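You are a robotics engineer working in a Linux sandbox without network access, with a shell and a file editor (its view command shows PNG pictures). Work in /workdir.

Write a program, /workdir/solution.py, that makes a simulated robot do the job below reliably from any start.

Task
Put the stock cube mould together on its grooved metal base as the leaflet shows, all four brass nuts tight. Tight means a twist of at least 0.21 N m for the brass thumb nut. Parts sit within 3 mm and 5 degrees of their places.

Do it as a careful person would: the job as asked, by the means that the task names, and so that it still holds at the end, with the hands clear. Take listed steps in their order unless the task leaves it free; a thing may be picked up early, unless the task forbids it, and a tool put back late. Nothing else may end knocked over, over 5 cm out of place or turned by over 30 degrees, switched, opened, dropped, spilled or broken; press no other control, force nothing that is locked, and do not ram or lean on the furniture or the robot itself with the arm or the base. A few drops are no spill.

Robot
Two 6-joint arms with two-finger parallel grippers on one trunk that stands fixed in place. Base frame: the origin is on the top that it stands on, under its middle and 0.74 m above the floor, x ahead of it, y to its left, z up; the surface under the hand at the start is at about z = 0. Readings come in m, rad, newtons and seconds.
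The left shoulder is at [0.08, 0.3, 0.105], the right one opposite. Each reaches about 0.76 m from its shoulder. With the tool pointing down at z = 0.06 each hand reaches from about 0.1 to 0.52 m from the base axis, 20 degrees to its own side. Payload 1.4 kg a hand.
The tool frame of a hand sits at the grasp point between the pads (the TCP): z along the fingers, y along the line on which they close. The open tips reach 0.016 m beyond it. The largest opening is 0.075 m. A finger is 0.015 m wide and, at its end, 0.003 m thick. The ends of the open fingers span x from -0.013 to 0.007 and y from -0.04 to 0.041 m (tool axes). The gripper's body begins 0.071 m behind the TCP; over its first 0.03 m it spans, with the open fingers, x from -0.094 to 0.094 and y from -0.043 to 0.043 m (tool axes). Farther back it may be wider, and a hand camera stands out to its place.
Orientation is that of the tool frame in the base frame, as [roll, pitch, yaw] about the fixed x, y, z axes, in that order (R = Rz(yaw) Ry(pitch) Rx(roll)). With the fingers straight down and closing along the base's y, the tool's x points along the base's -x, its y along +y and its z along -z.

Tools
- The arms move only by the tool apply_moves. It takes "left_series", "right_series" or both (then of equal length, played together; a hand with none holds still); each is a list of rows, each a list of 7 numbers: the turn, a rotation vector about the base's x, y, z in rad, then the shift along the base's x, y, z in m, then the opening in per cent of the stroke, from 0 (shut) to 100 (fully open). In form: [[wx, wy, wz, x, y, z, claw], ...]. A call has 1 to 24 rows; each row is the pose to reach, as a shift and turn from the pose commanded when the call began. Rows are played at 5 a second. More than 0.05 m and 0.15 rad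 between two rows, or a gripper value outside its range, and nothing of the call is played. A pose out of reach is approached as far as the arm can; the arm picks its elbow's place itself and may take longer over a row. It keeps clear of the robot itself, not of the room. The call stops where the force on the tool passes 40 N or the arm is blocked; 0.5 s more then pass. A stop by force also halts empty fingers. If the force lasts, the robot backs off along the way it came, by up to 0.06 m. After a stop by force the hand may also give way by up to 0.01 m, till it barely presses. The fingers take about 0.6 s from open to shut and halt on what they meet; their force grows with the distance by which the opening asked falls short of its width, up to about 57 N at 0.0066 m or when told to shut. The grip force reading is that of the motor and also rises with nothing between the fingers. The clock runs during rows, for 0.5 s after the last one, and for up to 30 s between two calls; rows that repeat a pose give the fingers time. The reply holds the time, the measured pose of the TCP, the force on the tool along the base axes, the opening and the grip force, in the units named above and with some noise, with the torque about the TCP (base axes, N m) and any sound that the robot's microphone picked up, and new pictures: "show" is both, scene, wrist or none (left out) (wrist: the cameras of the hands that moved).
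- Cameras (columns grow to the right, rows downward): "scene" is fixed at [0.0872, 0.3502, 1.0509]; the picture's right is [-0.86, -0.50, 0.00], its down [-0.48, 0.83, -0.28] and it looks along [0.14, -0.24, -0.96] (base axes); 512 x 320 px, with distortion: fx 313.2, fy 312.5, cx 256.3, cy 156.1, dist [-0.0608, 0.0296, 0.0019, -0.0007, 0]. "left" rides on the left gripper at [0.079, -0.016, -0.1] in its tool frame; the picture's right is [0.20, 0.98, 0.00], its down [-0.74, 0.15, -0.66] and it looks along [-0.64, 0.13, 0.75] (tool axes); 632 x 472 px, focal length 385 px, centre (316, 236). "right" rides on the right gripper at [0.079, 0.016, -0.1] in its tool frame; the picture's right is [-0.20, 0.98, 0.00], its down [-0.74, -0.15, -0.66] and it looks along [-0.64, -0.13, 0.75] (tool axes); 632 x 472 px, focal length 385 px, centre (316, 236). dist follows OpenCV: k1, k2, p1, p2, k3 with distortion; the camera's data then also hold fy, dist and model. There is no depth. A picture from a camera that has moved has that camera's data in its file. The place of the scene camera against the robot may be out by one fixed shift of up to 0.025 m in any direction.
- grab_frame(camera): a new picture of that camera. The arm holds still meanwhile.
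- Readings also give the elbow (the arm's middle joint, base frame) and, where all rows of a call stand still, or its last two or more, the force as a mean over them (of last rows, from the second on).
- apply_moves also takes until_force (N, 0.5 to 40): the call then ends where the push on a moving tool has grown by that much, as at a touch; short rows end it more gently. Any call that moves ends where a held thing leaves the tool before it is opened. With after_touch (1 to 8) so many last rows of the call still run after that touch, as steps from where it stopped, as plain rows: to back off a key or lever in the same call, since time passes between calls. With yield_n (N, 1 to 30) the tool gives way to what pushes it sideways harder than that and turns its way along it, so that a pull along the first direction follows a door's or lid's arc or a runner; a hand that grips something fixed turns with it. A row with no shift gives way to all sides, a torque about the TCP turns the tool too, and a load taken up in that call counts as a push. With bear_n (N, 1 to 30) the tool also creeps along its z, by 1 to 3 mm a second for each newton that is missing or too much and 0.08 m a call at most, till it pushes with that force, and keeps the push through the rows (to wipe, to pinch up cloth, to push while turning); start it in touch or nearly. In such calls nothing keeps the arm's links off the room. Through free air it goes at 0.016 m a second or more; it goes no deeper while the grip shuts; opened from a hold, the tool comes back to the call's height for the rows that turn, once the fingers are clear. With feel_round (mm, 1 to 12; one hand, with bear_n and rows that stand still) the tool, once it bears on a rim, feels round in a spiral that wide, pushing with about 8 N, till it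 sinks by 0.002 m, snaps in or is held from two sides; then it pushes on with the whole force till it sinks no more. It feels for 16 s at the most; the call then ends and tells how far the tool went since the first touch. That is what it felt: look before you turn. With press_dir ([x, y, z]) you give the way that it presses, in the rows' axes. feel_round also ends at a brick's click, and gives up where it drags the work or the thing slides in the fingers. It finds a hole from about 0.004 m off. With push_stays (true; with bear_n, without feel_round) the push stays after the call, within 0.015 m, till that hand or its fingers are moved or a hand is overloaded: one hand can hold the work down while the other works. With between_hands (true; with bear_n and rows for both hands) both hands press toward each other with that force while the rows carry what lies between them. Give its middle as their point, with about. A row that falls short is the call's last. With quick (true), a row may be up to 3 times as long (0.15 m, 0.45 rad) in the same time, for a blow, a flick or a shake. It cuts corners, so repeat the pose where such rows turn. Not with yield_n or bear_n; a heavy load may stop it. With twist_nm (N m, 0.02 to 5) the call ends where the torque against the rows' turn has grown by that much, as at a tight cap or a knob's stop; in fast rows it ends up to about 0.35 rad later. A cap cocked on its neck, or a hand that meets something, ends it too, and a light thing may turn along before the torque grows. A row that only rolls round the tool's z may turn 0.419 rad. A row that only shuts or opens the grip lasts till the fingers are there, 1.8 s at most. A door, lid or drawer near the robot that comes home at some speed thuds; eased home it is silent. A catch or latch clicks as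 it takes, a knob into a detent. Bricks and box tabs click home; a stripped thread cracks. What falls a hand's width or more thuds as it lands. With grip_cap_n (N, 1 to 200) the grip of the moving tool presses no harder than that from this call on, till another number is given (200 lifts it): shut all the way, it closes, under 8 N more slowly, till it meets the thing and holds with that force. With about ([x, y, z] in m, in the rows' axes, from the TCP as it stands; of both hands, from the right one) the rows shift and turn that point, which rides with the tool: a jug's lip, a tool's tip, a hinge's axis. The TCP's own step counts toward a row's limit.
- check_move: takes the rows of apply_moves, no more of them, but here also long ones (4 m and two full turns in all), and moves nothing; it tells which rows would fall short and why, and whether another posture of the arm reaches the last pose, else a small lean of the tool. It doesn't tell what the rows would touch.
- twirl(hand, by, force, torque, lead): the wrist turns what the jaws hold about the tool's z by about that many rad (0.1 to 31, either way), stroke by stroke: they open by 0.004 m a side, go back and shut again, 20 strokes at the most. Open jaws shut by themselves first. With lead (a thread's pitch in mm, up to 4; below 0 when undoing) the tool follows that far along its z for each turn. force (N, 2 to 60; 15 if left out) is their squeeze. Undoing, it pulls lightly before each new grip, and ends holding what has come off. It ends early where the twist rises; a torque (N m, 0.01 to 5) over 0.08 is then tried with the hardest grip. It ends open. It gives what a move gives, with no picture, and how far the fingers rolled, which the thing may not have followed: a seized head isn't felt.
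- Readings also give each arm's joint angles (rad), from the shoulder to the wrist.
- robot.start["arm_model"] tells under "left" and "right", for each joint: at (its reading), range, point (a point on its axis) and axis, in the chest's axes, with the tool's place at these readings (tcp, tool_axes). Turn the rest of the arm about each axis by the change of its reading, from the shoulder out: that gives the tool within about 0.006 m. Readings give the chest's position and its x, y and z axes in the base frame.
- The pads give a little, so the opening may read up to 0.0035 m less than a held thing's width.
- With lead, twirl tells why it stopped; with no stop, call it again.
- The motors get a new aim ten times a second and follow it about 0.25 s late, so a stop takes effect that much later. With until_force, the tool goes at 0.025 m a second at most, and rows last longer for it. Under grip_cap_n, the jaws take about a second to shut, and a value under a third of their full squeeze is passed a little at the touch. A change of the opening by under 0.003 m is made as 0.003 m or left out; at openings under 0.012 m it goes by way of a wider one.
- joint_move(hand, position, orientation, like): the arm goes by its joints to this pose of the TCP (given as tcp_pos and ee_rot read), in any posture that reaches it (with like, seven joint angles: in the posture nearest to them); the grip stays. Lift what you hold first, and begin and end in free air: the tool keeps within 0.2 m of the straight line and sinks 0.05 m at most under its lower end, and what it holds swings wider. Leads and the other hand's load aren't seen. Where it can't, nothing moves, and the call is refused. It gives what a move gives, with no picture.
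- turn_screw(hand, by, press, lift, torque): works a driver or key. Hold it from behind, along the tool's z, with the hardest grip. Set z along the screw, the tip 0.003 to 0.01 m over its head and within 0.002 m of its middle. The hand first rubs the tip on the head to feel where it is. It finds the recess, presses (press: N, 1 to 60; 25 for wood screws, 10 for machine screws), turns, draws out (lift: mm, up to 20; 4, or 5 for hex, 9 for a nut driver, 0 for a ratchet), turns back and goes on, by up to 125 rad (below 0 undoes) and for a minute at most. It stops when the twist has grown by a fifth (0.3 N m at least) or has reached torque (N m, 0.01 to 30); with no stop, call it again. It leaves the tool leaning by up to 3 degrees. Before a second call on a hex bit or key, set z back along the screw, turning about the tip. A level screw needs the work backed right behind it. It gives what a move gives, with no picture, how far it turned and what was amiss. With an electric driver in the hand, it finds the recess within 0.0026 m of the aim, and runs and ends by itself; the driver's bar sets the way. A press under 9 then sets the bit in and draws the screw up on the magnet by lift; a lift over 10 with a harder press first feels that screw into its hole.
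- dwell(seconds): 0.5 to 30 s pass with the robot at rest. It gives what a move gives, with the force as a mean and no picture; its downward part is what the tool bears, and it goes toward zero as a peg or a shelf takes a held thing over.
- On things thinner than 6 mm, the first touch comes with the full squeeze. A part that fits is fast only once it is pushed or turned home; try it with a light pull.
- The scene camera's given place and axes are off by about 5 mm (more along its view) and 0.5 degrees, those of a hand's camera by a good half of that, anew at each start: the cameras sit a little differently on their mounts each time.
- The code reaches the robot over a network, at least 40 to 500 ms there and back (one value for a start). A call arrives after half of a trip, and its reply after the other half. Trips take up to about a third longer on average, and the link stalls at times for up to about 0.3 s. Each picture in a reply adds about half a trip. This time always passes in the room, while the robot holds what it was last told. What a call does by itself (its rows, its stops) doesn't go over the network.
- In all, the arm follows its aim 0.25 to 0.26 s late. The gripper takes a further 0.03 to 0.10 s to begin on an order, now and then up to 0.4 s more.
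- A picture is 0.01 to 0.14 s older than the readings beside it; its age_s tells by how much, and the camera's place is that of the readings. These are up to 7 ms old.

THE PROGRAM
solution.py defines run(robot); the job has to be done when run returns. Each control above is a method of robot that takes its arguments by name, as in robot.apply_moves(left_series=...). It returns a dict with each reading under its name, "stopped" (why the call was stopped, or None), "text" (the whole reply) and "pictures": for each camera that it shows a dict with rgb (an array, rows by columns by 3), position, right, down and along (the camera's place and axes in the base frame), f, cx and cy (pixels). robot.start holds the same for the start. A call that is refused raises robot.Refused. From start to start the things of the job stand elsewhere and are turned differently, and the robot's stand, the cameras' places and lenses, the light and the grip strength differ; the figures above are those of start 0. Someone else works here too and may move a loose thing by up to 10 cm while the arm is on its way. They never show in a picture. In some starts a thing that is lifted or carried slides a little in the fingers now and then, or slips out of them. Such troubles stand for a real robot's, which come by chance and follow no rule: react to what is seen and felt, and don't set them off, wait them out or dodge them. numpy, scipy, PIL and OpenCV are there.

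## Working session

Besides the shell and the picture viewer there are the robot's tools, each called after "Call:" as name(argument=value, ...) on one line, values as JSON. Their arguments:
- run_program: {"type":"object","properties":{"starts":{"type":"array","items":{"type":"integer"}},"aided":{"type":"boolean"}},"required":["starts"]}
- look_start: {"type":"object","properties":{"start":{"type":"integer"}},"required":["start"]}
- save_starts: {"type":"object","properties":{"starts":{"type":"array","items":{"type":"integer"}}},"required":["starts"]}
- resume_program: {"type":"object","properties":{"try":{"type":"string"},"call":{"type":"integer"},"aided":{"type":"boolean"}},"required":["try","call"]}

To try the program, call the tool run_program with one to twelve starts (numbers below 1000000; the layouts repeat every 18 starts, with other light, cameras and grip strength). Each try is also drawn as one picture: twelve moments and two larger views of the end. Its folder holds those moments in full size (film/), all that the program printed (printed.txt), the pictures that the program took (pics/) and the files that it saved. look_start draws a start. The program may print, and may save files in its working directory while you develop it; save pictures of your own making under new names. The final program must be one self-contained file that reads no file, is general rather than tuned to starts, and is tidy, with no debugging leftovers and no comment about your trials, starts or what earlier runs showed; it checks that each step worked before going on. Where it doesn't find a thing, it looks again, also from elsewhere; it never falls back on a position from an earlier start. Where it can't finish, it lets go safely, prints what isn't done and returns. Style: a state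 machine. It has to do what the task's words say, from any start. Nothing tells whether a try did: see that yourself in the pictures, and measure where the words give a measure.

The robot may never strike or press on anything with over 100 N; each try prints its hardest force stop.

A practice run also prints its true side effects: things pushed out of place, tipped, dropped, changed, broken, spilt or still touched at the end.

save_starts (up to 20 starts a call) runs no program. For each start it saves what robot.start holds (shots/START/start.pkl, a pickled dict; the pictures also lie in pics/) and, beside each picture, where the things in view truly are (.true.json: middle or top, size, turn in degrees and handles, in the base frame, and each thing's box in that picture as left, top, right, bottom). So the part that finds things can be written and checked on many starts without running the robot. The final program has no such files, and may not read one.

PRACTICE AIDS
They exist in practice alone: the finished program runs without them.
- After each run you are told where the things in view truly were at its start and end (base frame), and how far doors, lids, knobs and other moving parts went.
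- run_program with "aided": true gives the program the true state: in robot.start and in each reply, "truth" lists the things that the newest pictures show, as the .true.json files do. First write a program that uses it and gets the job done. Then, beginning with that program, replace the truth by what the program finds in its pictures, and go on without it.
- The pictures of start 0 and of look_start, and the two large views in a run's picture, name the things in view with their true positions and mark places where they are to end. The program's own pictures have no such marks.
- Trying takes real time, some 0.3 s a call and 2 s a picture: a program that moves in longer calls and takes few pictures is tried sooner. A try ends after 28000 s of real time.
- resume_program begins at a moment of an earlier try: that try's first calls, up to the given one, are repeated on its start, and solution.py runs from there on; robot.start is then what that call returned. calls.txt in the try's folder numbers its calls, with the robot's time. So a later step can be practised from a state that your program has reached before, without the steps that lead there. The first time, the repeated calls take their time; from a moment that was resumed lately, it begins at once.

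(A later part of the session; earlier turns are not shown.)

```bash
cd /workdir && cat src/00_head.py src/10_shapes.py src/40_arm.py
```

```text
"""Puts the stock cube mould together: long slats, cross slats, lid, clamp bars, thumb nuts.

The arms are soft and their readings are off, so every part is steered by the hand cameras. Edge
models of the parts are fitted to the pictures, and one Kalman filter keeps the poses of all parts
together with the errors of the arms and the cameras. The job itself is the state machine in Job.
"""
import collections
import contextlib
import functools
import itertools

import cv2
import numpy as np
from scipy.spatial.transform import Rotation

SIDES = ("left", "right")
EX, EY, EZ = np.eye(3)


class Setback(Exception):
    """A step did not work out."""


class OutOfReach(Setback):
    """An arm can't get to a pose."""


class Lost(Setback):
    """A part isn't where it was thought to be."""

    def __init__(self, part):
        super().__init__(f"the {part.kind} isn't where it was")
        self.part = part


# ----------------------------------------------------------------------------------------------
# Poses (4 x 4 matrices) and twists (shift first, then turn)
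# ----------------------------------------------------------------------------------------------

def skew(v):
    return np.array([[0, -v[2], v[1]], [v[2], 0, -v[0]], [-v[1], v[0], 0]])


def turn(w):
    angle = np.sqrt(w[0] ** 2 + w[1] ** 2 + w[2] ** 2)
    if angle < 1e-12:
        return np.eye(3)
    k = skew(w) / angle
    return np.eye(3) + np.sin(angle) * k + (1 - np.cos(angle)) * k @ k


def turn_of(R):
    v = 0.5 * np.array([R[2, 1] - R[1, 2], R[0, 2] - R[2, 0], R[1, 0] - R[0, 1]])
    sine, cosine = np.linalg.norm(v), (np.trace(R) - 1) / 2
    if cosine < -0.9:
        return Rotation.from_matrix(R).as_rotvec()
    return v if sine < 1e-9 else v * np.arctan2(sine, cosine) / sine


def pose(R, p):
    T = np.eye(4)
    T[:3, :3], T[:3, 3] = R, p
    return T


def inverse(T):
    return pose(T[:3, :3].T, -T[:3, :3].T @ T[:3, 3])


def flat(x=0.0, y=0.0, z=0.0, yaw=0.0):
    return pose(turn(EZ * yaw), (x, y, z))


def step(twist):
    return pose(turn(twist[3:]), twist[:3])


def twist_of(T):
    return np.r_[T[:3, 3], turn_of(T[:3, :3])]


def adjoint(T):
    A = np.zeros((6, 6))
    A[:3, :3] = A[3:, 3:] = T[:3, :3]
    A[:3, 3:] = skew(T[:3, 3]) @ T[:3, :3]
    return A


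def apply(T, points):
    return np.asarray(points) @ T[:3, :3].T + T[:3, 3]


def shifted(T, shift):
    return pose(T[:3, :3], T[:3, 3] + shift)


def raised(T, height):
    return shifted(T, EZ * height)


def yaw_of(T):
    return np.arctan2(-T[0, 1], T[1, 1])


def wrap(angle, period=2 * np.pi):
    return (angle + period / 2) % period - period / 2


def tool_down(point, yaw=0.0, tilt=0.0):
    """Fingers down with the camera looking along yaw; tilt leans the wrist back toward the camera."""
    return pose(turn(EZ * yaw) @ turn(-EY * tilt) @ np.diag([-1.0, 1.0, -1.0]), point)


def tilt_of(T):
    return np.arccos(np.clip(T[2, 2], -1, 1))


def apart(A, B):
    return np.linalg.norm(A[:2, 3] - B[:2, 3])


def orthonormal(R):
    u, _, vt = np.linalg.svd(R)
    return u @ vt


# ----------------------------------------------------------------------------------------------
# Models of the parts: x along the part, z up, origin in the middle of the underside
# ----------------------------------------------------------------------------------------------

TABLE, GREY, GREEN, WOOD, ORANGE, BRASS, DARK = range(7)
PITCH = 0.030
SLAT = 0.0025
BASE_TOP = 0.020
GROOVE_FLOOR = 0.012
GRID_TOP = 0.048
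LID_SKIRT, LID_TOP = 0.007, 0.013
BAR_FLOOR = GRID_TOP - LID_SKIRT + LID_TOP
BAR_TOP = BAR_FLOOR + 0.012
STUD_X, STUD_Y, STUD_TOP = 0.060, 0.080, 0.078
RACK_FLOOR, RACK_TOP = 0.007, 0.0155
NUT_RADIUS, NUT_COLLAR, NUT_HEIGHT = 0.0134, 0.006, 0.016
NUT_START = STUD_TOP - 0.005
FINGER_TIP = 0.016
STUDS = [(x, y) for x in (-STUD_X, STUD_X) for y in (-STUD_Y, STUD_Y)]
# The leaflet's steps, each with its seats on the base.
LEAFLET = {"long slat": [flat(0, (k - 1.5) * PITCH, GROOVE_FLOOR) for k in range(4)],
           "cross slat": [flat((k - 2.5) * PITCH, 0, BASE_TOP, np.pi / 2) for k in range(6)],
           "lid": [flat(0, 0, GRID_TOP - LID_SKIRT)],
           "bar": [flat(x, 0, BAR_FLOOR, np.pi / 2) for x in (-STUD_X, STUD_X)],
           "nut": [flat(x, y, NUT_START) for x, y in STUDS]}


class Shape:
    """Points on a part's edges and the boxes that fill it.

    A row of edges holds the point, the edge's direction, the normals of the two faces that meet
    there and a weight. Posts are upright cylinders, whose outline depends on the eye.
    """

    def __init__(self, size=None, colour=GREY, spacing=0.004):
        self.size, self.colour, self.spacing = size, colour, spacing
        self.edges = np.zeros((0, 13))
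        self.solids = np.zeros((0, 2, 3))
        self.posts = []

    def edge(self, a, b, face, other=None, weight=1.0):
        a, b = np.array(a, float), np.array(b, float)
        length = np.linalg.norm(b - a)
        count = max(1, round(length / self.spacing))
        along = (np.arange(count)[:, None] + 0.5) / count
        rest = np.r_[(b - a) / length, face, face if other is None else other, weight]
        self.edges = np.vstack([self.edges, np.hstack([a + along * (b - a), np.tile(rest, (count, 1))])])

    def solid(self, low, high):
        self.solids = np.concatenate([self.solids, [[low, high]]])

    def box(self, low, high, foot=0.3, weight=1.0):
        self.solid(low, high)
        ends, axes = np.array([low, high], float), np.eye(3)
        for k, u, v in itertools.product(range(3), (0, 1), (0, 1)):
            i, j = (k + 1) % 3, (k + 2) % 3
            a = ends[0].copy()
            a[i], a[j] = ends[u, i], ends[v, j]
            b = a.copy()
            b[k] = ends[1, k]
            share = foot if k != 2 and a[2] == ends[0, 2] else 1.0
            if share:
                self.edge(a, b, axes[i] * (2 * u - 1), axes[j] * (2 * v - 1), weight * share)

    def slot(self, half_length, y, half_width, z, weight=1.0):
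        for sign in (-1, 1):
            side = y + sign * half_width
            self.edge((-half_length, side, z), (half_length, side, z), EZ, weight=weight)
            end = sign * half_length
            self.edge((end, y - half_width, z), (end, y + half_width, z), EZ, weight=2 * weight)

    def ring(self, x, y, z, radius, count, rim=True, face=EZ, weight=1.0):
        angle = np.arange(count) * 2 * np.pi / count
        out = np.c_[np.cos(angle), np.sin(angle), 0 * angle]
        faces = np.tile(face, (count, 1))
        rows = np.c_[(x, y, z) + radius * out, np.cross(EZ, out), faces, out if rim else faces, np.full(count, weight)]
        self.edges = np.vstack([self.edges, rows])

    def post(self, x, y, radius, low, high):
        self.posts.append((x, y, radius, low, high))
        for a, b in ((0.92, 0.38), (0.7, 0.7), (0.38, 0.92))[(0 if radius > 0.01 else 1):(3 if radius > 0.01 else 2)]:
            self.solid((x - a * radius, y - b * radius, low), (x + a * radius, y + b * radius, high))

    def facing(self, eye):
        """The edge rows that are turned toward an eye (given in the part's frame)."""
        sight = eye - self.edges[:, :3]
        sight /= np.linalg.norm(sight, axis=1)[:, None]
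        cosine = np.maximum((sight * self.edges[:, 6:9]).sum(1), (sight * self.edges[:, 9:12]).sum(1))
        rows = [self.edges[cosine > 0.03]]
        for x, y, radius, low, high in self.posts:
            dx, dy = eye[0] - x, eye[1] - y
            if np.hypot(dx, dy) > 1.2 * radius:
                z = np.arange(low + 0.002, high - 0.001, self.spacing)
                for sign in (-1, 1):
                    angle = np.arctan2(dy, dx) + sign * np.arccos(radius / np.hypot(dx, dy))
                    row = np.tile(np.r_[x + radius * np.cos(angle), y + radius * np.sin(angle), 0, EZ, EZ, EZ, 1], (len(z), 1))
                    row[:, 2] = z
                    rows.append(row)
        return np.vstack(rows)

    def hides(self, points, eye):
        """Which points (in the part's frame) it hides from the eye."""
        if not len(self.solids) or not len(points):
            return np.zeros(len(points), bool)
        ray = eye - points
        ray = np.where(np.abs(ray) < 1e-9, 1e-9, ray)[:, None]
        one = (self.solids[None, :, 0] + 0.0003 - points[:, None]) / ray
        two = (self.solids[None, :, 1] - 0.0003 - points[:, None]) / ray
        enter, leave = np.minimum(one, two).max(2), np.maximum(one, two).min(2)
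        return ((leave > np.maximum(enter, 0.004)) & (enter < 1)).any(1)

    def outline(self):
        """Points on the edges of the box round the part."""
        length, width, height = self.size
        return np.array([(x, y, z) for x in np.linspace(-length / 2, length / 2, int(length / 0.025) + 2)
                         for y in np.linspace(-width / 2, width / 2, int(width / 0.025) + 2) for z in (0, height)])

    def gap(self, points):
        """How far points (in the part's frame) are from its boxes."""
        out = np.maximum(self.solids[None, :, 0] - points[:, None], points[:, None] - self.solids[None, :, 1])
        return (np.linalg.norm(np.maximum(out, 0), axis=2) + np.minimum(out.max(2), 0)).min(1)


def base_shape():
    shape = Shape((0.22, 0.19, BASE_TOP))
    shape.box((-0.11, -0.095, 0), (0.11, 0.095, BASE_TOP), foot=0.15)
    for k in range(4):
        shape.slot(0.0905, (k - 1.5) * PITCH, 0.003, BASE_TOP, 0.7)
    for x, y in STUDS:
        shape.post(x, y, 0.004, BASE_TOP + 0.006, STUD_TOP)
        shape.ring(x, y, STUD_TOP, 0.004, 10)
    return shape


def slat_shape(half_length, height, notches, upward, colour):
    """A slat with notches that open upward or downward."""
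    shape = Shape((2 * half_length, 2 * SLAT, height), colour, 0.003)
    mouth, back = (height, 0.0) if upward else (0.0, height)
    out = EZ if upward else -EZ
    root, chamfer = mouth - 0.0145 * out[2], 0.0013
    centres = (np.arange(notches) - (notches - 1) / 2) * PITCH
    marks = np.r_[-half_length, np.c_[centres - 0.003, centres + 0.003].ravel(), half_length]
    shape.solid((-half_length, -SLAT, min(root, back)), (half_length, SLAT, max(root, back)))
    for a, b in zip(marks[::2], marks[1::2]):
        inner = root - 0.001 * out[2]
        shape.solid((a, -SLAT, min(inner, mouth)), (b, SLAT, max(inner, mouth)))
        cut = [chamfer * (abs(x) < half_length) for x in (a, b)]
        for side in (-1, 1):
            shape.edge((a + cut[0], side * SLAT, mouth), (b - cut[1], side * SLAT, mouth), out, side * EY)
        for x, sign, c in ((a, -1, cut[0]), (b, 1, cut[1])):
            shape.edge((x - sign * c, -SLAT, mouth), (x - sign * c, SLAT, mouth), out, out if c else sign * EX)
            for side in (-1, 1):
                y = side * SLAT
                shape.edge((x, y, root if c else back), (x, y, mouth - c * out[2]), sign * EX, side * EY)
    for side in (-1, 1):
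        y = side * SLAT
        shape.edge((-half_length, y, back), (half_length, y, back), -out, side * EY)
        shape.edge((side * half_length, -SLAT, back), (side * half_length, SLAT, back), -out, side * EX, 2.0)
        for x in centres:
            shape.edge((x - 0.003, y, root), (x + 0.003, y, root), out, side * EY)
    return shape


def rack_shape(half_length, half_width, slots, pitch, slot_length):
    shape = Shape((2 * half_length, 2 * half_width, RACK_TOP), WOOD)
    shape.box((-half_length, -half_width, 0), (half_length, half_width, RACK_TOP), foot=0.15)
    shape.slots = (np.arange(slots) - (slots - 1) / 2) * pitch
    for y in shape.slots:
        shape.slot(slot_length / 2 + 0.001, y, 0.0033, RACK_TOP, 0.3)
    return shape


def lid_shape():
    shape = Shape((0.191, 0.131, LID_TOP), GREEN)
    shape.box((-0.0955, -0.0655, 0), (0.0955, 0.0655, LID_TOP - 0.0005))
    shape.box((-0.0228, -0.0067, LID_TOP), (0.0228, 0.0067, 0.0345), weight=0.7)
    return shape


def bar_shape():
    shape = Shape((0.19, 0.024, 0.012), WOOD, 0.003)
    shape.box((-0.095, -0.012, 0), (0.095, 0.012, 0.0118))
    for x in (-STUD_Y, STUD_Y):
        shape.ring(x, 0, 0.012, 0.0055, 14, rim=False, weight=0.7)
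    return shape


def nut_shape():
    shape = Shape((2 * NUT_RADIUS, 2 * NUT_RADIUS, NUT_HEIGHT), BRASS, 0.002)
    shape.post(0, 0, NUT_RADIUS, NUT_COLLAR, NUT_HEIGHT)
    shape.solid((-0.007, -0.007, 0), (0.007, 0.007, NUT_COLLAR + 0.001))
    shape.ring(0, 0, NUT_HEIGHT, NUT_RADIUS, 48)
    shape.ring(0, 0, NUT_COLLAR, NUT_RADIUS, 48, face=-EZ, weight=0.5)
    shape.ring(0, 0, NUT_HEIGHT, 0.0043, 18, rim=False)
    shape.ring(0, 0, 0, 0.0043, 18, rim=False, face=-EZ)
    shape.ring(0, 0, 0, 0.008, 28, rim=False, face=-EZ, weight=0.5)
    return shape


# A finger's corners in tool axes, with y counted outward from its pad.
FINGER = dict(tip=(0.0056, 0.0001, 0.016), tip_out=(0.0059, 0.0027, 0.0159), knee=(0.0059, 0.0077, -0.0113),
              root_out=(0.0062, 0.0216, -0.045), root=(0.0057, 0.0026, -0.045), heel=(-0.0074, -0.0001, 0.0145),
              back=(-0.0459, 0.0019, -0.03))


def finger_point(corner, side, opening):
    return np.array([corner[0], side * (opening / 2 + corner[1]), corner[2]])


def fingers_shape(opening):
    shape = Shape(colour=DARK, spacing=0.002)
    for side in (-1, 1):
        at = {name: finger_point(corner, side, opening) for name, corner in FINGER.items()}
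        for a, b, face, weight in (("tip", "tip_out", EX, 3), ("tip_out", "knee", EX, 1), ("knee", "root_out", EX, 0.3),
                                   ("tip", "root", side * EY, 0.5), ("tip", "heel", -side * EY, 1),
                                   ("heel", "back", -side * EY, 0.5)):
            shape.edge(at[a], at[b], face, weight=weight)
    return shape


def finger_hulls(opening):
    """Convex pieces that cover both fingers as the hand's camera sees them."""
    point = [FINGER[name] for name in ("tip", "tip_out", "heel", "knee")]
    knee = [FINGER["knee"], (0.006, 0.001, -0.0113), (-0.031, 0.001, -0.0113), (-0.031, 0.0077, -0.0113)]
    root = [(0.007, 0.002, -0.062), (0.007, 0.03, -0.058), (-0.075, 0.002, -0.062), (-0.075, 0.03, -0.062)]
    return [np.array([finger_point(corner, side, opening) for corner in piece])
            for side in (-1, 1) for piece in (point + knee, knee + root)]


def gripper_points(opening, camera):
    """Points on the outside of the fingers, the gripper's body and the camera, in tool axes."""
    points = []
    for z in np.r_[0.016:-0.02:-0.006, -0.03:-0.072:-0.01]:
        back = np.interp(-z, (-0.0145, 0.03, 0.071), (-0.0074, -0.046, -0.09))
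        thick = np.interp(-z, (-0.016, 0.0113, 0.045), (0.003, 0.0077, 0.0216))
        for x in np.linspace(back, 0.006, int((0.006 - back) / 0.012) + 2):
            points += [(x, side * min(opening / 2 + y, 0.046), z) for side in (-1, 1) for y in (0, thick)]
    points += itertools.product(np.linspace(-0.094, 0.04, 8), np.linspace(-0.043, 0.043, 5), (-0.071,))
    points += itertools.product((-0.094, 0.04), (-0.043, 0, 0.043), (-0.1, -0.16))
    points += itertools.product((0.055, 0.08, 0.105), camera[1] + np.array([-0.023, 0, 0.023]), (-0.083, -0.13))
< truncated lines 367-459 >
...04, 0.045, spread(0.004, 0.015), 0.028, 0.03, 0.04, 0.03, PLAY])
        self.q, self.slack, self.friction = None, np.zeros(6), np.ones(6)
        self.held = self.grip = self.picture = None
        self.read(robot.start)
        self.claw = 100.0
        self.camera = Frame(belief)
        self.camera.put(self, inverse(self.reading) @ Picture(robot.start["pictures"][side]).place, spread(0.0025, 0.004))
        self.fingers = Frame(belief)
        self.fingers.put(self, np.eye(4), spread(0.0001, 0.001))

    def nudge(self, change):
        self.errors = self.errors + change

    def save(self):
        return self.errors.copy()

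    def restore(self, errors):
        self.errors = errors.copy()

    def loosen(self, deviation):
        self.belief.covariance[self.play_states, self.play_states] += np.diag(deviation ** 2)

    def levers(self, q):
        """For joints 1 to 4, about how hard the arm's weight turns them."""
        T, points, axes = self.chain.forward(q)
        weight = (points[4] + T[:3, 3]) / 2
        return np.cross(weight - points[1:5], axes[1:5])[:, 2] - (0.3, 0.2, 0, 0)

    def bent(self, q):
        return q + self.errors[:6] + np.r_[0, self.errors[12:16] * self.levers(q), 0]

    def stand(self):
        foot = pose(np.eye(3), self.chain.foot)
        return foot @ step(self.errors[6:12]) @ inverse(foot)

    def pose_at(self, q):
        return self.stand() @ self.chain.tool(self.bent(q)) @ step(self.errors[16:])

    def pose(self):
        return self.pose_at(self.q)

    def sensitivity(self):
        _, points, axes = self.chain.forward(self.bent(self.q))
        joints = adjoint(self.stand()) @ np.c_[np.cross(points, axes), axes].T
        twists = np.zeros((6, STATES))
        twists[:, self.states] = np.c_[joints, adjoint(pose(np.eye(3), self.chain.foot)),
                                       joints[:, 1:5] * self.levers(self.q), adjoint(self.pose())]
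        return twists

    def solve(self, T):
        """The joint readings at which the tool truly is at T, and the room that the joints have there."""
        bent = self.chain.solve(inverse(self.stand()) @ T @ inverse(step(self.errors[16:])))
        q = 2 * bent - self.bent(bent - self.errors[:6]) - self.errors[:6]
        return q, self.chain.room(q)

    def fade(self, kept):
        """Keeps only a share of what is known about the play at the tool."""
        play, covariance = self.play_states, self.belief.covariance
        self.errors[16:] *= kept
        covariance[play, :] *= kept
        covariance[:, play] *= kept
        covariance[play, play] += np.diag((1 - kept ** 2) * PLAY ** 2)

    def recall(self, q):
        """Thinks of the arm as standing at other readings, to study a picture that was taken there."""
        if q is not self.q:
            self.q = q
            self.fade(0.0)

    def read(self, reply):
        """Takes in the readings of a reply. The play at the tool changes as the arm moves."""
        side = self.side
        reading = pose(Rotation.from_euler("xyz", reply[side + "_ee_rot"]).as_matrix(), reply[side + "_tcp_pos"])
        self.motors = (self.chain.solve(reading) + np.array(reply[side + "_joint angles"])[JOINTS]) / 2
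        if self.q is None:
            self.q = self.motors
        else:
            self.q = np.clip(self.q, self.motors - BACKLASH, self.motors + BACKLASH)
            moved = twist_of(inverse(self.reading) @ reading)
            self.fade(np.exp(-np.linalg.norm(moved[:3]) / 0.04 - np.linalg.norm(moved[3:]) / 0.3 - 0.15))
        self.reading = reading
        self.opening, self.grip_force = reply[side + "_opening"], reply[side + "_grasp_force"]
        self.force, self.torque = np.array(reply[side + "_force"]), np.array(reply[side + "_ft_torque"])
        self.reply = reply

    def play(self, changes, claws=None, touch=False, speed=1.0, **options):
        """Plays changes of the joint commands, in as many rows as they need."""
        start, command = self.q, self.q + self.slack
        limits = self.chain.range + (0.012, -0.012)
        changes = [np.clip(command + change, *limits.T) - command for change in changes]
        rows = [(command, self.chain.tool(command), self.claw)]
        for change, claw in zip(changes, claws or [self.claw] * len(changes)):
            before = rows[-1]
            for count in itertools.count(1):
                postures = np.linspace(before[0], command + change, count + 1)[1:]
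                poses = [before[1], *map(self.chain.tool, postures)]
                gaps = np.array([twist_of(inverse(A) @ B) for A, B in zip(poses, poses[1:])])
                if max(np.linalg.norm(gaps[:, :3], axis=1).max() / 0.047, np.linalg.norm(gaps[:, 3:], axis=1).max() / 0.14,
                       np.abs(postures[0] - before[0]).max() / 0.2) < speed:
                    break
            rows += [(q, T, claw) for q, T in zip(postures, poses[1:])]
        if np.abs(rows[-1][0] - rows[-2][0]).max() > 0.06:
            rows.append(rows[-1])
        if speed > 1:
            options["quick"] = True
        while len(rows) > 1:
            series = [row_between(rows[0][1], T, claw) for _, T, claw in rows[1:25]]
            reply = self.robot.apply_moves(**{self.side + "_series": series}, **options)
            self.read(reply)
            rows = rows[len(series):]
            self.claw = rows[0][2]
            short = next((why for what, why in reply.items() if "out of reach" in what), None)
            if reply["stopped"] or short:
                self.slack = np.zeros(6)
                raise (Setback if reply["stopped"] else OutOfReach)(f"{self.side} arm: {reply['stopped'] or short}")
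        self.note_slack(start, changes, touch)

    def note_slack(self, start, changes, touch):
        """Keeps track of how far each command now leads its joint, and learns the dead bands."""
        steps = np.diff([np.zeros(6), *changes], axis=0)
        last = np.zeros(6)
        for one in steps:
            last = np.where(one * last >= 0, last + one, np.where(np.abs(one) > 0.002, one, last))
        way, band, steady = np.sign(last), self.dead_band(self.q), np.abs(changes[-1] - last) < 0.002
        driven = ((np.abs(last) > 2.3 * band) | steady & ((self.q - start) * way > 0.003)) & (not touch)
        self.q = np.where(driven, self.motors - way * BACKLASH, self.q)
        grown = changes[-1] - (self.q - start)
        if np.abs(changes[-1]).max() < 0.4 and (np.abs(self.slack) < 1.5 * band).all():
            turned = driven & steady & (self.slack * way < -0.85 * band)
            self.friction += 0.15 * turned * (np.clip(self.friction * np.abs(grown) / band / 2, 0.4, 2.2) - self.friction)
        self.slack = self.slack + grown
        if not touch:
            self.slack = np.where(driven, way * band, np.clip(self.slack, -1.4 * band, 1.4 * band))

    def dead_band(self, q):
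        """How far each command has to lead before its joint moves; the shoulder sticks more at long reach."""
        return DEAD_BAND * self.friction * (1, 1 + 1.8 * self.levers(q)[0], 1, 1, 1, 1)

    def follow(self, path, claws=None, pushes=None, **options):
        """Goes through these joint readings; each command leads by what the joint's friction swallows.

        With pushes (a force at the tool for each row, base axes) it also leads by what the springs give.
        """
        changes, before, band = [], self.q, self.dead_band(path[-1])
        slack = np.clip(self.slack, -band, band)
        for k, q in enumerate(path):
            way = q - before
            slack = np.where(np.abs(way) > 0.0015, np.sign(way) * band, slack)
            spring = 0.0
            if pushes is not None:
                T, points, axes = self.chain.forward(q)
                spring = np.cross(axes, T[:3, 3] - points) @ pushes[k] / STIFFNESS
            changes.append(q - self.q + slack + spring - self.slack)
            before = np.where(np.abs(way) > 0.0015, q, before)
        self.play(changes, claws, **options)

    def relax(self):
        """Takes back whatever push the arm has built up."""
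        self.follow([self.q], touch=True)

    def trace(self, poses, **options):
        self.follow([self.posture(T) for T in poses], **options)

    def posture(self, T):
        """The joint readings for a pose; the tool leans outward or inward about its point if only that reaches it."""
        out = (T[:3, 3] - self.chain.foot) * (1, 1, 0)
        axis = np.cross(out, EZ) / np.linalg.norm(out)
        for lean in sorted(np.arange(45, -30 if np.linalg.norm(out) < 0.25 else -1, -1) * 0.02, key=abs):
            q, _ = self.solve(pose(turn(axis * lean) @ T[:3, :3], T[:3, 3]))
            roll = np.clip(q[5], *(self.chain.range[5] + (0.035, -0.035)))
            if abs(roll - q[5]) < 0.15 and self.chain.room(np.r_[q[:5], roll]) > 0.03:
                return np.r_[q[:5], roll]
        raise OutOfReach(f"the {self.side} arm can't reach {T[:3, 3].round(3)}")

    def leeway(self, q):
        """About how far the gripper is from where the robot would halt it, for coming near a foot, an arm or the mast."""
        T, joints, _ = self.chain.forward(q)
        body, rail, camera = apply(T, [(-0.02, 0, -0.052), (-0.043, 0, -0.122), (0.087, -0.02 * self.outward, -0.145)])
        x, y, z = np.r_[body[0], abs(body[1]), body[2]] - np.abs(self.chain.foot)
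        upper, lens = joints[2] - joints[1], camera - joints[1]
        return min(np.linalg.norm((x, max(0.0, abs(y) - 0.065), z - 0.05)) - 0.095, np.linalg.norm((x, y, z - 0.107)) - 0.114,
                   np.linalg.norm(lens - upper * np.clip(lens @ upper / (upper @ upper), 0, 1)) - 0.068,
                   np.linalg.norm(rail[:2] - self.chain.foot[:2] * (1, -1)) - 0.135,
                   np.linalg.norm(body[:2]) - 0.1, np.linalg.norm(camera[:2]) - 0.05)

    def clear_of_robot(self, T):
        """A pose moved sideways to where the tool can swing freely."""
        for post, radius in ((self.chain.foot, 0.15), (self.chain.foot * (1, -1, 1), 0.2), (np.zeros(3), 0.15)):
            out = (T[:3, 3] - post) * (1, 1, 0)
            T = shifted(T, out * max(0.0, radius / np.linalg.norm(out) - 1))
        return T

    def barred(self, T):
        """Whether the robot says that it would halt this arm on the last of its way down to a pose, or just beside it."""
        above = self.posture(self.clear_of_robot(raised(T, 0.1)))
        stops = [raised(T, 0.05), *(shifted(T, 0.005 * (side - EZ)) for side in (EX, EY, -EX, -EY))]
        postures = [*np.linspace(self.q, above, 11)[1:], *map(self.posture, stops)]
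        here = self.chain.tool(self.q + self.slack)
        series = [row_between(here, self.chain.tool(q), 60.0) for q in postures]
        text = self.robot.check_move(**{self.side + "_series": series})["text"]
        return any(f"row {row}: the arm would meet the robot's body" in text for row in range(11, len(series) + 1))

    def line(self, goal, pace=0.03):
        """Poses along the straight way from here to a goal."""
        here = self.pose()
        shift, spin = goal[:3, 3] - here[:3, 3], turn_of(goal[:3, :3] @ here[:3, :3].T)
        count = int(max(np.linalg.norm(shift) / pace, np.linalg.norm(spin) / 0.13)) + 1
        return [pose(turn(spin * k / count) @ here[:3, :3], here[:3, 3] + shift * k / count) for k in range(1, count + 1)]

    def go(self, goal, pace=0.025, **options):
        self.trace(self.line(goal, pace), **options)

    def points(self, opening=None):
        return gripper_points(self.claw * STROKE / 100 if opening is None else opening, self.camera.local[:3, 3])

    def loaded_points(self):
        if self.held is None:
            return self.points()
        return np.r_[self.points(self.opening), apply(self.held.local, self.held.shape.outline())]

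    def miss(self, goal):
        """Shift and turn (base axes) that are still missing to a pose."""
        here = self.pose()
        return np.r_[goal[:3, 3] - here[:3, 3], turn_of(goal[:3, :3] @ here[:3, :3].T)]

    def settle(self, goal, side=0.001, height=0.0015, lean=0.015, yaw=0.008, tries=3):
        """Corrects the pose until it is within these bounds of the goal; gives the number of moves made."""
        goal, bounds = self.pose_at(self.posture(goal)), np.array([side, side, height, lean, lean, yaw])
        for done in range(tries):
            miss = self.miss(goal)
            if (np.abs(miss) < bounds).all():
                return done
            T, points, axes = self.chain.forward(self.q)
            slopes = np.c_[np.cross(axes, T[:3, 3] - points), axes].T / bounds[:, None]
            options, leads = [], self.slack / self.dead_band(self.q)
            for moving in itertools.product((False, True), repeat=6):
                change = np.zeros(6)
                if any(moving):
                    change[list(moving)] = np.linalg.lstsq(slopes[:, list(moving)], miss / bounds, rcond=None)[0]
                reverses = np.abs(np.sign(change) - leads) * moving
                cost = np.sum((miss / bounds - slopes @ change) ** 2) + 0.15 * sum(moving) + 0.1 * reverses.sum()
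                options.append((cost, change))
            change = min(options, key=lambda option: option[0])[1]
            if not change.any():
                return done
            self.follow([np.clip(self.q + change, *self.chain.range.T)])
        return tries

    def stance(self, heading, radius=0.14, spin=0.0):
        """A pose high over the table, at a heading counted from straight ahead toward the arm's own side."""
        heading *= self.outward
        return tool_down(self.chain.foot + (radius * np.cos(heading), radius * np.sin(heading), 0.15), heading + spin)

    def parked(self):
        return raised(self.stance(PARKED, 0.22), 0.06)

    def heading_to(self, T):
        return np.arctan2(T[1, 3] - self.chain.foot[1], T[0, 3] - self.chain.foot[0])

    def open_to(self, width, rows=1, **options):
        claw = float(np.clip(100 * width / STROKE, 0, 100))
        self.play([np.zeros(6)] * rows, [claw] * rows, touch=True, **options)

    def look(self):
        """A new picture of the hand's camera, with the gripper taken out of it."""
        reply = self.robot.apply_moves(**{self.side + "_series": [[0.0] * 6 + [self.claw]]}, show="wrist")
        before = self.q
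        self.read(reply)
        self.slack = self.slack - (self.q - before)
        picture = self.picture = Picture(reply["pictures"][self.side])
        picture.free[int(0.82 * picture.height):] = 0
        for hull in finger_hulls(self.opening):
            picture.block(apply(inverse(self.camera.local), hull), 5)
        return picture

    def calibrate(self, data):
        """Finds the camera's place on the hand from the fingers in its picture."""
        picture = Picture(data)
        self.fingers.shape = fingers_shape(self.opening)
        self.belief.observe(picture, self.camera, [self.fingers], [[self.fingers]])
```

```bash
cd /workdir && tail -12 src/10_shapes.py; sed -n 1,85p src/40_arm.py; cat src/50_table.py src/55_hunt.py
```

```text
        for x in np.linspace(back, 0.006, int((0.006 - back) / 0.012) + 2):
            points += [(x, side * min(opening / 2 + y, 0.046), z) for side in (-1, 1) for y in (0, thick)]
    points += itertools.product(np.linspace(-0.094, 0.04, 8), np.linspace(-0.043, 0.043, 5), (-0.071,))
    points += itertools.product((-0.094, 0.04), (-0.043, 0, 0.043), (-0.1, -0.16))
    points += itertools.product((0.055, 0.08, 0.105), camera[1] + np.array([-0.023, 0, 0.023]), (-0.083, -0.13))
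    return np.array(points)


SHAPES = {"base": base_shape(), "long rack": rack_shape(0.1003, 0.0602, 4, 0.030, 0.18),
          "cross rack": rack_shape(0.0705, 0.096, 6, 0.032, 0.12), "long slat": slat_shape(0.09, 0.036, 6, True, GREY),
          "cross slat": slat_shape(0.06, 0.028, 4, False, ORANGE), "lid": lid_shape(), "bar": bar_shape(),
          "nut": nut_shape()}


# ----------------------------------------------------------------------------------------------
# The arms: kinematics, their errors, and the moves that the robot is asked for
# ----------------------------------------------------------------------------------------------

JOINTS = [0, 1, 3, 4, 5, 6]
STROKE = 0.075
FLIP = np.diag([-1.0, 1.0, -1.0])
# For each joint: how far its command must lead to overcome friction, its backlash (rad), its spring (N m / rad).
DEAD_BAND = np.array([0.006, 0.0115, 0.0095, 0.0105, 0.01, 0.0065])
BACKLASH = np.array([0.0023, 0.0, 0.0, 0.0007, 0.002, 0.0007])
STIFFNESS = np.array([90.0, 95.0, 95.0, 10.0, 11.0, 10.0])
PLAY = spread(0.0012, 0.004)
PARKED = 1.35


def row_between(A, B, claw):
    return [*turn_of(B[:3, :3] @ A[:3, :3].T).tolist(), *(B[:3, 3] - A[:3, 3]).tolist(), float(claw)]


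class Chain:
    """A turning base, three pitch joints in one plane, a sideways wrist and a roll."""

    def __init__(self, start, side):
        model = start["arm_model"][side]
        q, self.range = np.array(model["at"])[JOINTS], np.array(model["range"])[JOINTS]
        point, axis = np.array(model["point"])[JOINTS] + start["chest position"], np.array(model["axis"])[JOINTS]
        self.foot = point[0] * (1, 1, 0)
        self.sign = np.sign(axis[0, 2])
        outward = np.cross(axis[1], EZ)
        wrist = point[4] + axis[4] * (axis[4] @ (point[5] - point[4]))
        plane = np.array([[(p - self.foot) @ outward, p[2]] for p in (point[1], point[2], point[3], wrist)])
        links = np.diff(plane, axis=0)
        self.shoulder, self.lengths = plane[0], np.linalg.norm(links, axis=1)
        self.bends = wrap(np.arctan2(links[:, 0], links[:, 1]) - np.cumsum(q[1:4]))
        self.reach = np.array(model["tool_axes"]) @ (np.array(model["tcp"]) + start["chest position"] - wrist)

    def forward(self, q):
        """The tool's pose, and a point on and the direction of each joint's axis."""
        heading = turn(EZ * self.sign * q[0])
        angles = np.cumsum(q[1:4]) + self.bends
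        plane = np.cumsum(np.r_[[self.shoulder], np.c_[np.sin(angles), np.cos(angles)] * self.lengths[:, None]], 0)
        points = self.foot + plane[:, :1] * heading[:, 0] + plane[:, 1:] * EZ
        pitched = heading @ turn(EY * (q[1:4].sum() - np.pi))
        leaned = pitched @ turn(-EX * self.sign * (q[4] - np.pi / 2))
        R = leaned @ turn(-EZ * self.sign * q[5]) @ FLIP
        axes = np.array([EZ * self.sign, *[heading[:, 1]] * 3, -self.sign * pitched[:, 0], -self.sign * leaned[:, 2]])
        return pose(R, points[3] + R @ self.reach), np.r_[[self.foot], points, points[3:]], axes

    def tool(self, q):
        return self.forward(q)[0]

    def solve(self, T):
        """The joint angles for a tool pose; out of reach, the elbow comes out straight."""
        wrist = T[:3, 3] - T[:3, :3] @ self.reach - self.foot
        heading = np.arctan2(wrist[1], wrist[0])
        R = turn(-EZ * heading) @ T[:3, :3] @ FLIP
        pitch, lean, roll = np.arctan2(R[0, 2], R[2, 2]), -np.arcsin(np.clip(R[1, 2], -1, 1)), np.arctan2(R[1, 0], R[1, 1])
        last = pitch + np.pi + self.bends[2]
        span = np.array([np.hypot(wrist[0], wrist[1]), wrist[2]]) - self.shoulder - self.lengths[2] * np.array([np.sin(last), np.cos(last)])
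        upper, lower = self.lengths[:2]
        cosine = (span @ span - upper ** 2 - lower ** 2) / (2 * upper * lower)
        elbow = np.arccos(np.clip(cosine, -1, 1))
        first = np.arctan2(span[0], span[1]) - np.arctan2(lower * np.sin(elbow), upper + lower * np.cos(elbow))
        q1 = first - self.bends[0]
        q2 = first + elbow - self.bends[1] - q1
        return np.array([self.sign * heading, q1, q2, pitch + np.pi - q1 - q2, np.pi / 2 - self.sign * lean, -self.sign * roll])

    def room(self, q):
        """The least angle that any joint has left, with a straight elbow counted as a limit."""
        return min((q - self.range[:, 0]).min(), (self.range[:, 1] - q).min(), (q[2] + self.bends[1] - self.bends[0] - 0.3) / 2)


class Hand:
    """One arm: where its tool truly is, as far as the filter knows, and how to send it somewhere."""

    def __init__(self, robot, belief, side):
        self.robot, self.belief, self.side = robot, belief, side
        self.chain = Chain(robot.start, side)
        self.outward = 1 if side == "left" else -1
        # Joint offsets (6), the stand's pose (6), sag of four joints (4), passing play at the tool (6).
        self.errors = np.zeros(22)
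        self.states = belief.enrol(self, 22)
        self.play_states = slice(self.states.stop - 6, self.states.stop)


# ----------------------------------------------------------------------------------------------
# The table seen from above: where parts seem to lie, and where there is room
# ----------------------------------------------------------------------------------------------

CELL = 0.004
CORNER = np.array([-0.12, -0.76])
CELLS = np.stack(np.meshgrid(np.arange(206), np.arange(380), indexing="ij"), -1) * CELL + CORNER
# For each thing that lies on the table: how many there are, and how much of it each colour may cover.
LOOKS = {"base": (1, {GREY: 1.0, DARK: 0.15}), "lid": (1, {GREEN: 1.0}),
         "cross rack": (1, {ORANGE: 0.8, WOOD: 0.55, BRASS: 0.3}), "long rack": (1, {WOOD: 0.7, GREY: 0.5, DARK: 0.25}),
         "bar": (2, {WOOD: 1.0, ORANGE: 0.5}), "nut": (4, {BRASS: 1.0, ORANGE: 0.3, WOOD: 0.3})}


def overhead(picture, eye, height):
    """The picture's colour shares on a level plane; zero where it doesn't see that plane well."""
    points = np.dstack([CELLS, np.full(CELLS.shape[:2], height)])
    local = apply(inverse(eye), points)
    steep = (local[..., 2] > 0.05) & (np.linalg.norm(CELLS - eye[:2, 3], axis=2) < 2.4 * eye[2, 3])
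    return (picture.lookup(picture.colours(), picture.pixels(local)) * steep[..., None]).astype(np.float32)


def stencils(kind, yaw, cell):
    """Weights for the cells that a part covers and for those round it."""
    length, width, height = SHAPES[kind].size
    count = int((np.hypot(length, width) / 2 + 0.025) / cell)
    offsets = np.stack(np.meshgrid(*[np.arange(-count, count + 1) * cell] * 2, indexing="ij"), -1) @ turn(EZ * yaw)[:2, :2]
    if kind == "nut":
        outside = np.linalg.norm(offsets, axis=2) - NUT_RADIUS
    else:
        outside = (np.abs(offsets) - (length / 2, width / 2)).max(2)
    inner, outer = np.clip(-outside / CELL, 0, 1), np.clip(2 - np.abs(outside - 0.008 - height / 3) / CELL, 0, 1)
    return (inner / inner.sum()).astype(np.float32), (outer / outer.sum()).astype(np.float32)


def sightings(picture, eye, kind, caps):
    """Where things of a kind seem to lie: their merits and poses, the best first."""
    scale = 1 if kind in ("bar", "nut") else 2
    shares, cells = (cv2.resize(layers, None, fx=1 / scale, fy=1 / scale, interpolation=cv2.INTER_LINEAR)
                     for layers in (overhead(picture, eye, 0.7 * SHAPES[kind].size[2]), CELLS))
    own = shares[..., list(caps)]
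    if (own.sum(2) > 0.5).sum() < 6:
        return []
    seen = shares.sum(2)
    rows, columns = (slice(max(0, k.min() - 12), k.max() + 12) for k in np.nonzero(seen))
    inside = np.dstack([seen, own])[rows, columns]
    outside = np.dstack([seen, seen - shares[..., TABLE] + 2 * own.sum(2)])[rows, columns]
    yaws = np.linspace(0, np.pi, {"nut": 1, "bar": 36}.get(kind, 24), endpoint=False)
    merits = []
    for yaw in yaws:
        inner, outer = (cv2.filter2D(layers, -1, stencil, borderType=cv2.BORDER_CONSTANT)
                        for layers, stencil in zip((inside, outside), stencils(kind, yaw, scale * CELL)))
        cover = np.minimum(inner[..., 1:] / (0.85 * inner[..., :1] + 0.15), list(caps.values())).sum(2)
        merits.append(cover - (outer[..., 1] / 3 + 0.15 * (1 - outer[..., 0])) / (0.85 * outer[..., 0] + 0.15))
    merit, best = np.max(merits, 0), np.argmax(merits, 0)
    cells, found = cells[rows, columns], []
    while merit.max() > 0.4 and len(found) < LOOKS[kind][0] + 2:
        at = np.unravel_index(merit.argmax(), merit.shape)
        place = flat(*cells[at], 0, yaws[best[at]])
        found.append((float(merit[at]), place))
        local = np.abs((cells - cells[at]) @ place[:2, :2])
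        merit[(local < np.array(SHAPES[kind].size[:2]) / 2 + 0.012).all(2)] = 0
    return found


def cells_of(points):
    return tuple(np.clip(((points[:, :2] - CORNER) / CELL).round().astype(int), 0, np.array(CELLS.shape[:2]) - 1).T)


def disc(radius):
    return cv2.getStructuringElement(cv2.MORPH_ELLIPSE, (2 * int(radius / CELL) + 1,) * 2)


class Room:
    """What is in the way: the parts, the robot's own posts, and whatever didn't look like bare table."""

    def __init__(self, belief, hands):
        self.belief = belief
        self.feet = [hand.chain.foot[:2] for hand in hands]
        self.bare = np.zeros(CELLS.shape[:2], np.uint8)
        self.covered, self.heights = self.bare.copy(), np.zeros(CELLS.shape[:2])

    def chart(self, views):
        """Maps the table from pictures and their eyes. Unknown things, such as the leaflet, count as steep hills."""
        for part in filter(Frame.on_table, self.belief.parts):
            local = np.abs((CELLS - part.pose()[:2, 3]) @ part.pose()[:2, :2])
            self.covered |= (local < np.array(part.shape.size[:2]) / 2).all(2)
        for picture, eye in views:
            self.bare |= cv2.morphologyEx(np.uint8(overhead(picture, eye, 0.0)[..., TABLE] > 0.5), cv2.MORPH_OPEN, disc(0.008))
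        self.bare = cv2.morphologyEx(self.bare | self.covered, cv2.MORPH_CLOSE, disc(0.008))
        level = self.bare | cv2.dilate(self.covered, disc(0.02))
        for foot in self.feet:
            level |= np.linalg.norm(CELLS - foot, axis=2) < 0.2
        self.heights = np.minimum(2 * CELL * cv2.distanceTransform(1 - level, cv2.DIST_L2, 3), 0.3)

    def clearance(self, points, ignore=()):
        """The least distance from some points to anything but the table and the parts to ignore."""
        heights = self.heights[cells_of(points)]
        gaps = [0.05, np.where(heights > 0.015, (points[:, 2] - heights) / 2, 1).min(),
                np.linalg.norm(points[:, :2], axis=1).min() - 0.07]
        gaps += [np.maximum(np.linalg.norm(points[:, :2] - foot, axis=1) - 0.055, points[:, 2] - 0.08).min() for foot in self.feet]
        for part in self.belief.known():
            if part not in ignore:
                local = apply(inverse(part.pose()), points)
                solids = part.shape.solids
                near = ((local > solids[:, 0].min(0) - 0.025) & (local < solids[:, 1].max(0) + 0.025)).all(1)
                if near.any():
                    gaps.append(part.shape.gap(local[near]).min())
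        return min(gaps)

    def vacant(self, part, T):
        """Whether a part could lie at T with some room round it."""
        outline = apply(T, part.shape.outline())
        around = np.vstack([outline + shift for shift in 0.012 * np.array([EX, -EX, EY, -EY])])
        return self.bare[cells_of(around)].all() and self.clearance(outline, [part]) > 0.02


# ----------------------------------------------------------------------------------------------
# Hunting for a part that may have fallen any way up, onto anything
# ----------------------------------------------------------------------------------------------

def overturned(shape, T):
    """The pose in which a part fills the same room upside down."""
    return T @ pose(turn(EX * np.pi), EZ * shape.size[2])


def plainest(kind, T):
    """Of the poses in which a part looks the same: a bar's with its top up, a nut's with its y level."""
    if kind == "nut":
        return flat(*T[:3, 3], np.arctan2(T[1, 2], T[0, 2])) @ pose(turn(EY * tilt_of(T)), 0)
    return overturned(SHAPES[kind], T) if kind == "bar" and T[2, 2] < 0 else T


class Hunt:
    """Scores many poses against the edges that no known part accounts for. Poses are turns and middles here."""

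    def __init__(self, belief, shape):
        self.belief, self.shape, self.shots = belief, shape, []
        self.middle = EZ * shape.size[2] / 2
        self.rows = shape.edges[np.linspace(0, len(shape.edges) - 1, 70).astype(int)]
        self.rows[:, :3] -= self.middle
        low, high = shape.solids[0]
        self.spots = belief.random.uniform(0.9 * low + 0.1 * high, 0.1 * low + 0.9 * high, (12, 3)) - self.middle

    def add(self, picture, camera, parts):
        """Adds a picture that shows these known parts."""
        explained = np.zeros_like(picture.free)
        if parts:
            fit = Fit(self.belief, picture, camera, parts, np.zeros(STATES))
            points, directions = fit.placed(np.array(fit.seen))
            ends = np.stack([picture.pixels(points + reach * directions) for reach in (-0.002, 0.002)], 1)
            cv2.polylines(explained, list(ends.round().astype(np.int32)), False, 1, 4)
        self.shots.append((picture, inverse(camera.pose()), picture.edge_distances(explained)))

    def relief(self):
        """How high the known parts stand over each cell."""
        heights = np.zeros(CELLS.shape[:2], np.float32)
        boxes = [apply(part.pose(), list(itertools.product(*solid.T))) for part in self.belief.known() for solid in part.shape.solids]
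        for corners in sorted(boxes, key=lambda corners: corners[:, 2].max()):
            cv2.fillConvexPoly(heights, cv2.convexHull(np.int32(np.c_[cells_of(corners)[::-1]])), corners[:, 2].max())
        return heights

    def scatter(self, places, relief):
        """Random poses in which the part would rest at these places."""
        random, count = self.belief.random, len(places)
        rolls, yaws = random.uniform(0, 2 * np.pi, (2, count))
        rolls -= (random.random(count) < 0.6) * (rolls % (np.pi / 2))
        points = self.rows[:, :3] @ Rotation.from_euler("xz", np.c_[rolls, yaws]).as_matrix().transpose(0, 2, 1)
        lifts = relief[cells_of((points[..., :2] + places[:, None]).reshape(-1, 2))].reshape(count, -1) - points[..., 2]
        pitches = np.linspace(-0.8, 0.8, 13) * np.abs(np.linspace(-0.8, 0.8, 13))
        heights = np.array([(lifts + self.rows[:, 0] * np.tan(pitch)).max(1) for pitch in pitches])
        return Rotation.from_euler("xyz", np.c_[rolls, pitches[heights.argmin(0)], yaws]).as_matrix(), np.c_[places, heights.min(0)]

    def merit(self, turns, middles, width):
        """From 0 to 1: how well the part's edges and its colour show at each pose."""
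        sums = np.zeros((4, len(turns)))
        for picture, into, distances in self.shots:
            axes, shifts = (into[:3, :3] @ turns).transpose(0, 2, 1), apply(into, middles)[:, None]
            points = self.rows[:, :3] @ axes + shifts
            facing = np.minimum(*[(self.rows[:, k:k + 3] @ axes * points).sum(2) for k in (6, 9)]) < 0
            pixels = picture.pixels(points)
            along = picture.pixels(points + 1e-3 * self.rows[:, 3:6] @ axes) - pixels
            shown = picture.lookup(picture.free, pixels) * facing * self.rows[:, 12]
            hits = picture.hits(distances, pixels, np.arctan2(along[..., 0], -along[..., 1]), width)
            shares = picture.lookup(picture.colours(), picture.pixels(self.spots @ axes + shifts)).sum(1, dtype=float)
            sums += (hits * shown).sum(1), shown.sum(1), shares[:, self.shape.colour], shares.sum(1)
        return sums[0] / (sums[1] + 15) * np.minimum(0.15 + 1.2 * sums[2] / (sums[3] + 1), 1)

    def likeliest(self, place, count):
        """The best few poses round a place that differ from each other."""
        random, relief, length = self.belief.random, self.relief(), self.shape.size[0]
        batches = [self.scatter(random.normal(place[:2, 3], width, (2000, 2)), relief) for width in np.linspace(0.02, 0.12, 30)]
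        merits = np.concatenate([self.merit(*batch, 7.0) for batch in batches])
        turns, middles = (np.concatenate(half) for half in zip(*batches))
        for keep, width in zip(np.geomspace(700, 40, 14).astype(int), np.geomspace(7, 2, 14)):
            best, size = np.argsort(-merits)[:keep], 2400 // keep
            noise = random.normal(size=(keep, size, 6)) * np.linspace(0, 1, size)[:, None]
            noise = noise.reshape(-1, 6) * spread(0.0006, (0.04, 0.0012 / length, 0.0012 / length)) * width
            turns = np.repeat(turns[best], size, 0) @ Rotation.from_rotvec(noise[:, 3:]).as_matrix()
            middles = np.repeat(middles[best], size, 0) + noise[:, :3] + turns[:, :, 0] * noise[::-1, :1] * length * 15
            merits = self.merit(turns, middles, width)
            best = merits.reshape(keep, size).argmax(1) + np.arange(keep) * size
            turns, middles, merits = turns[best], middles[best], merits[best]
        found = []
        while len(found) < count and merits.max() > 0.15:
            R, middle = turns[merits.argmax()], middles[merits.argmax()]
            found.append(pose(R, middle - R @ self.middle))
            merits[(np.linalg.norm(middles - middle, axis=1) < 0.006) & (np.abs(turns[:, :, 2] @ R[:, 2]) > 0.95)] = 0
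        return found

    def merit_of(self, T):
        return self.merit(T[None, :3, :3], apply(T, [self.middle]), 3.0)[0]
```

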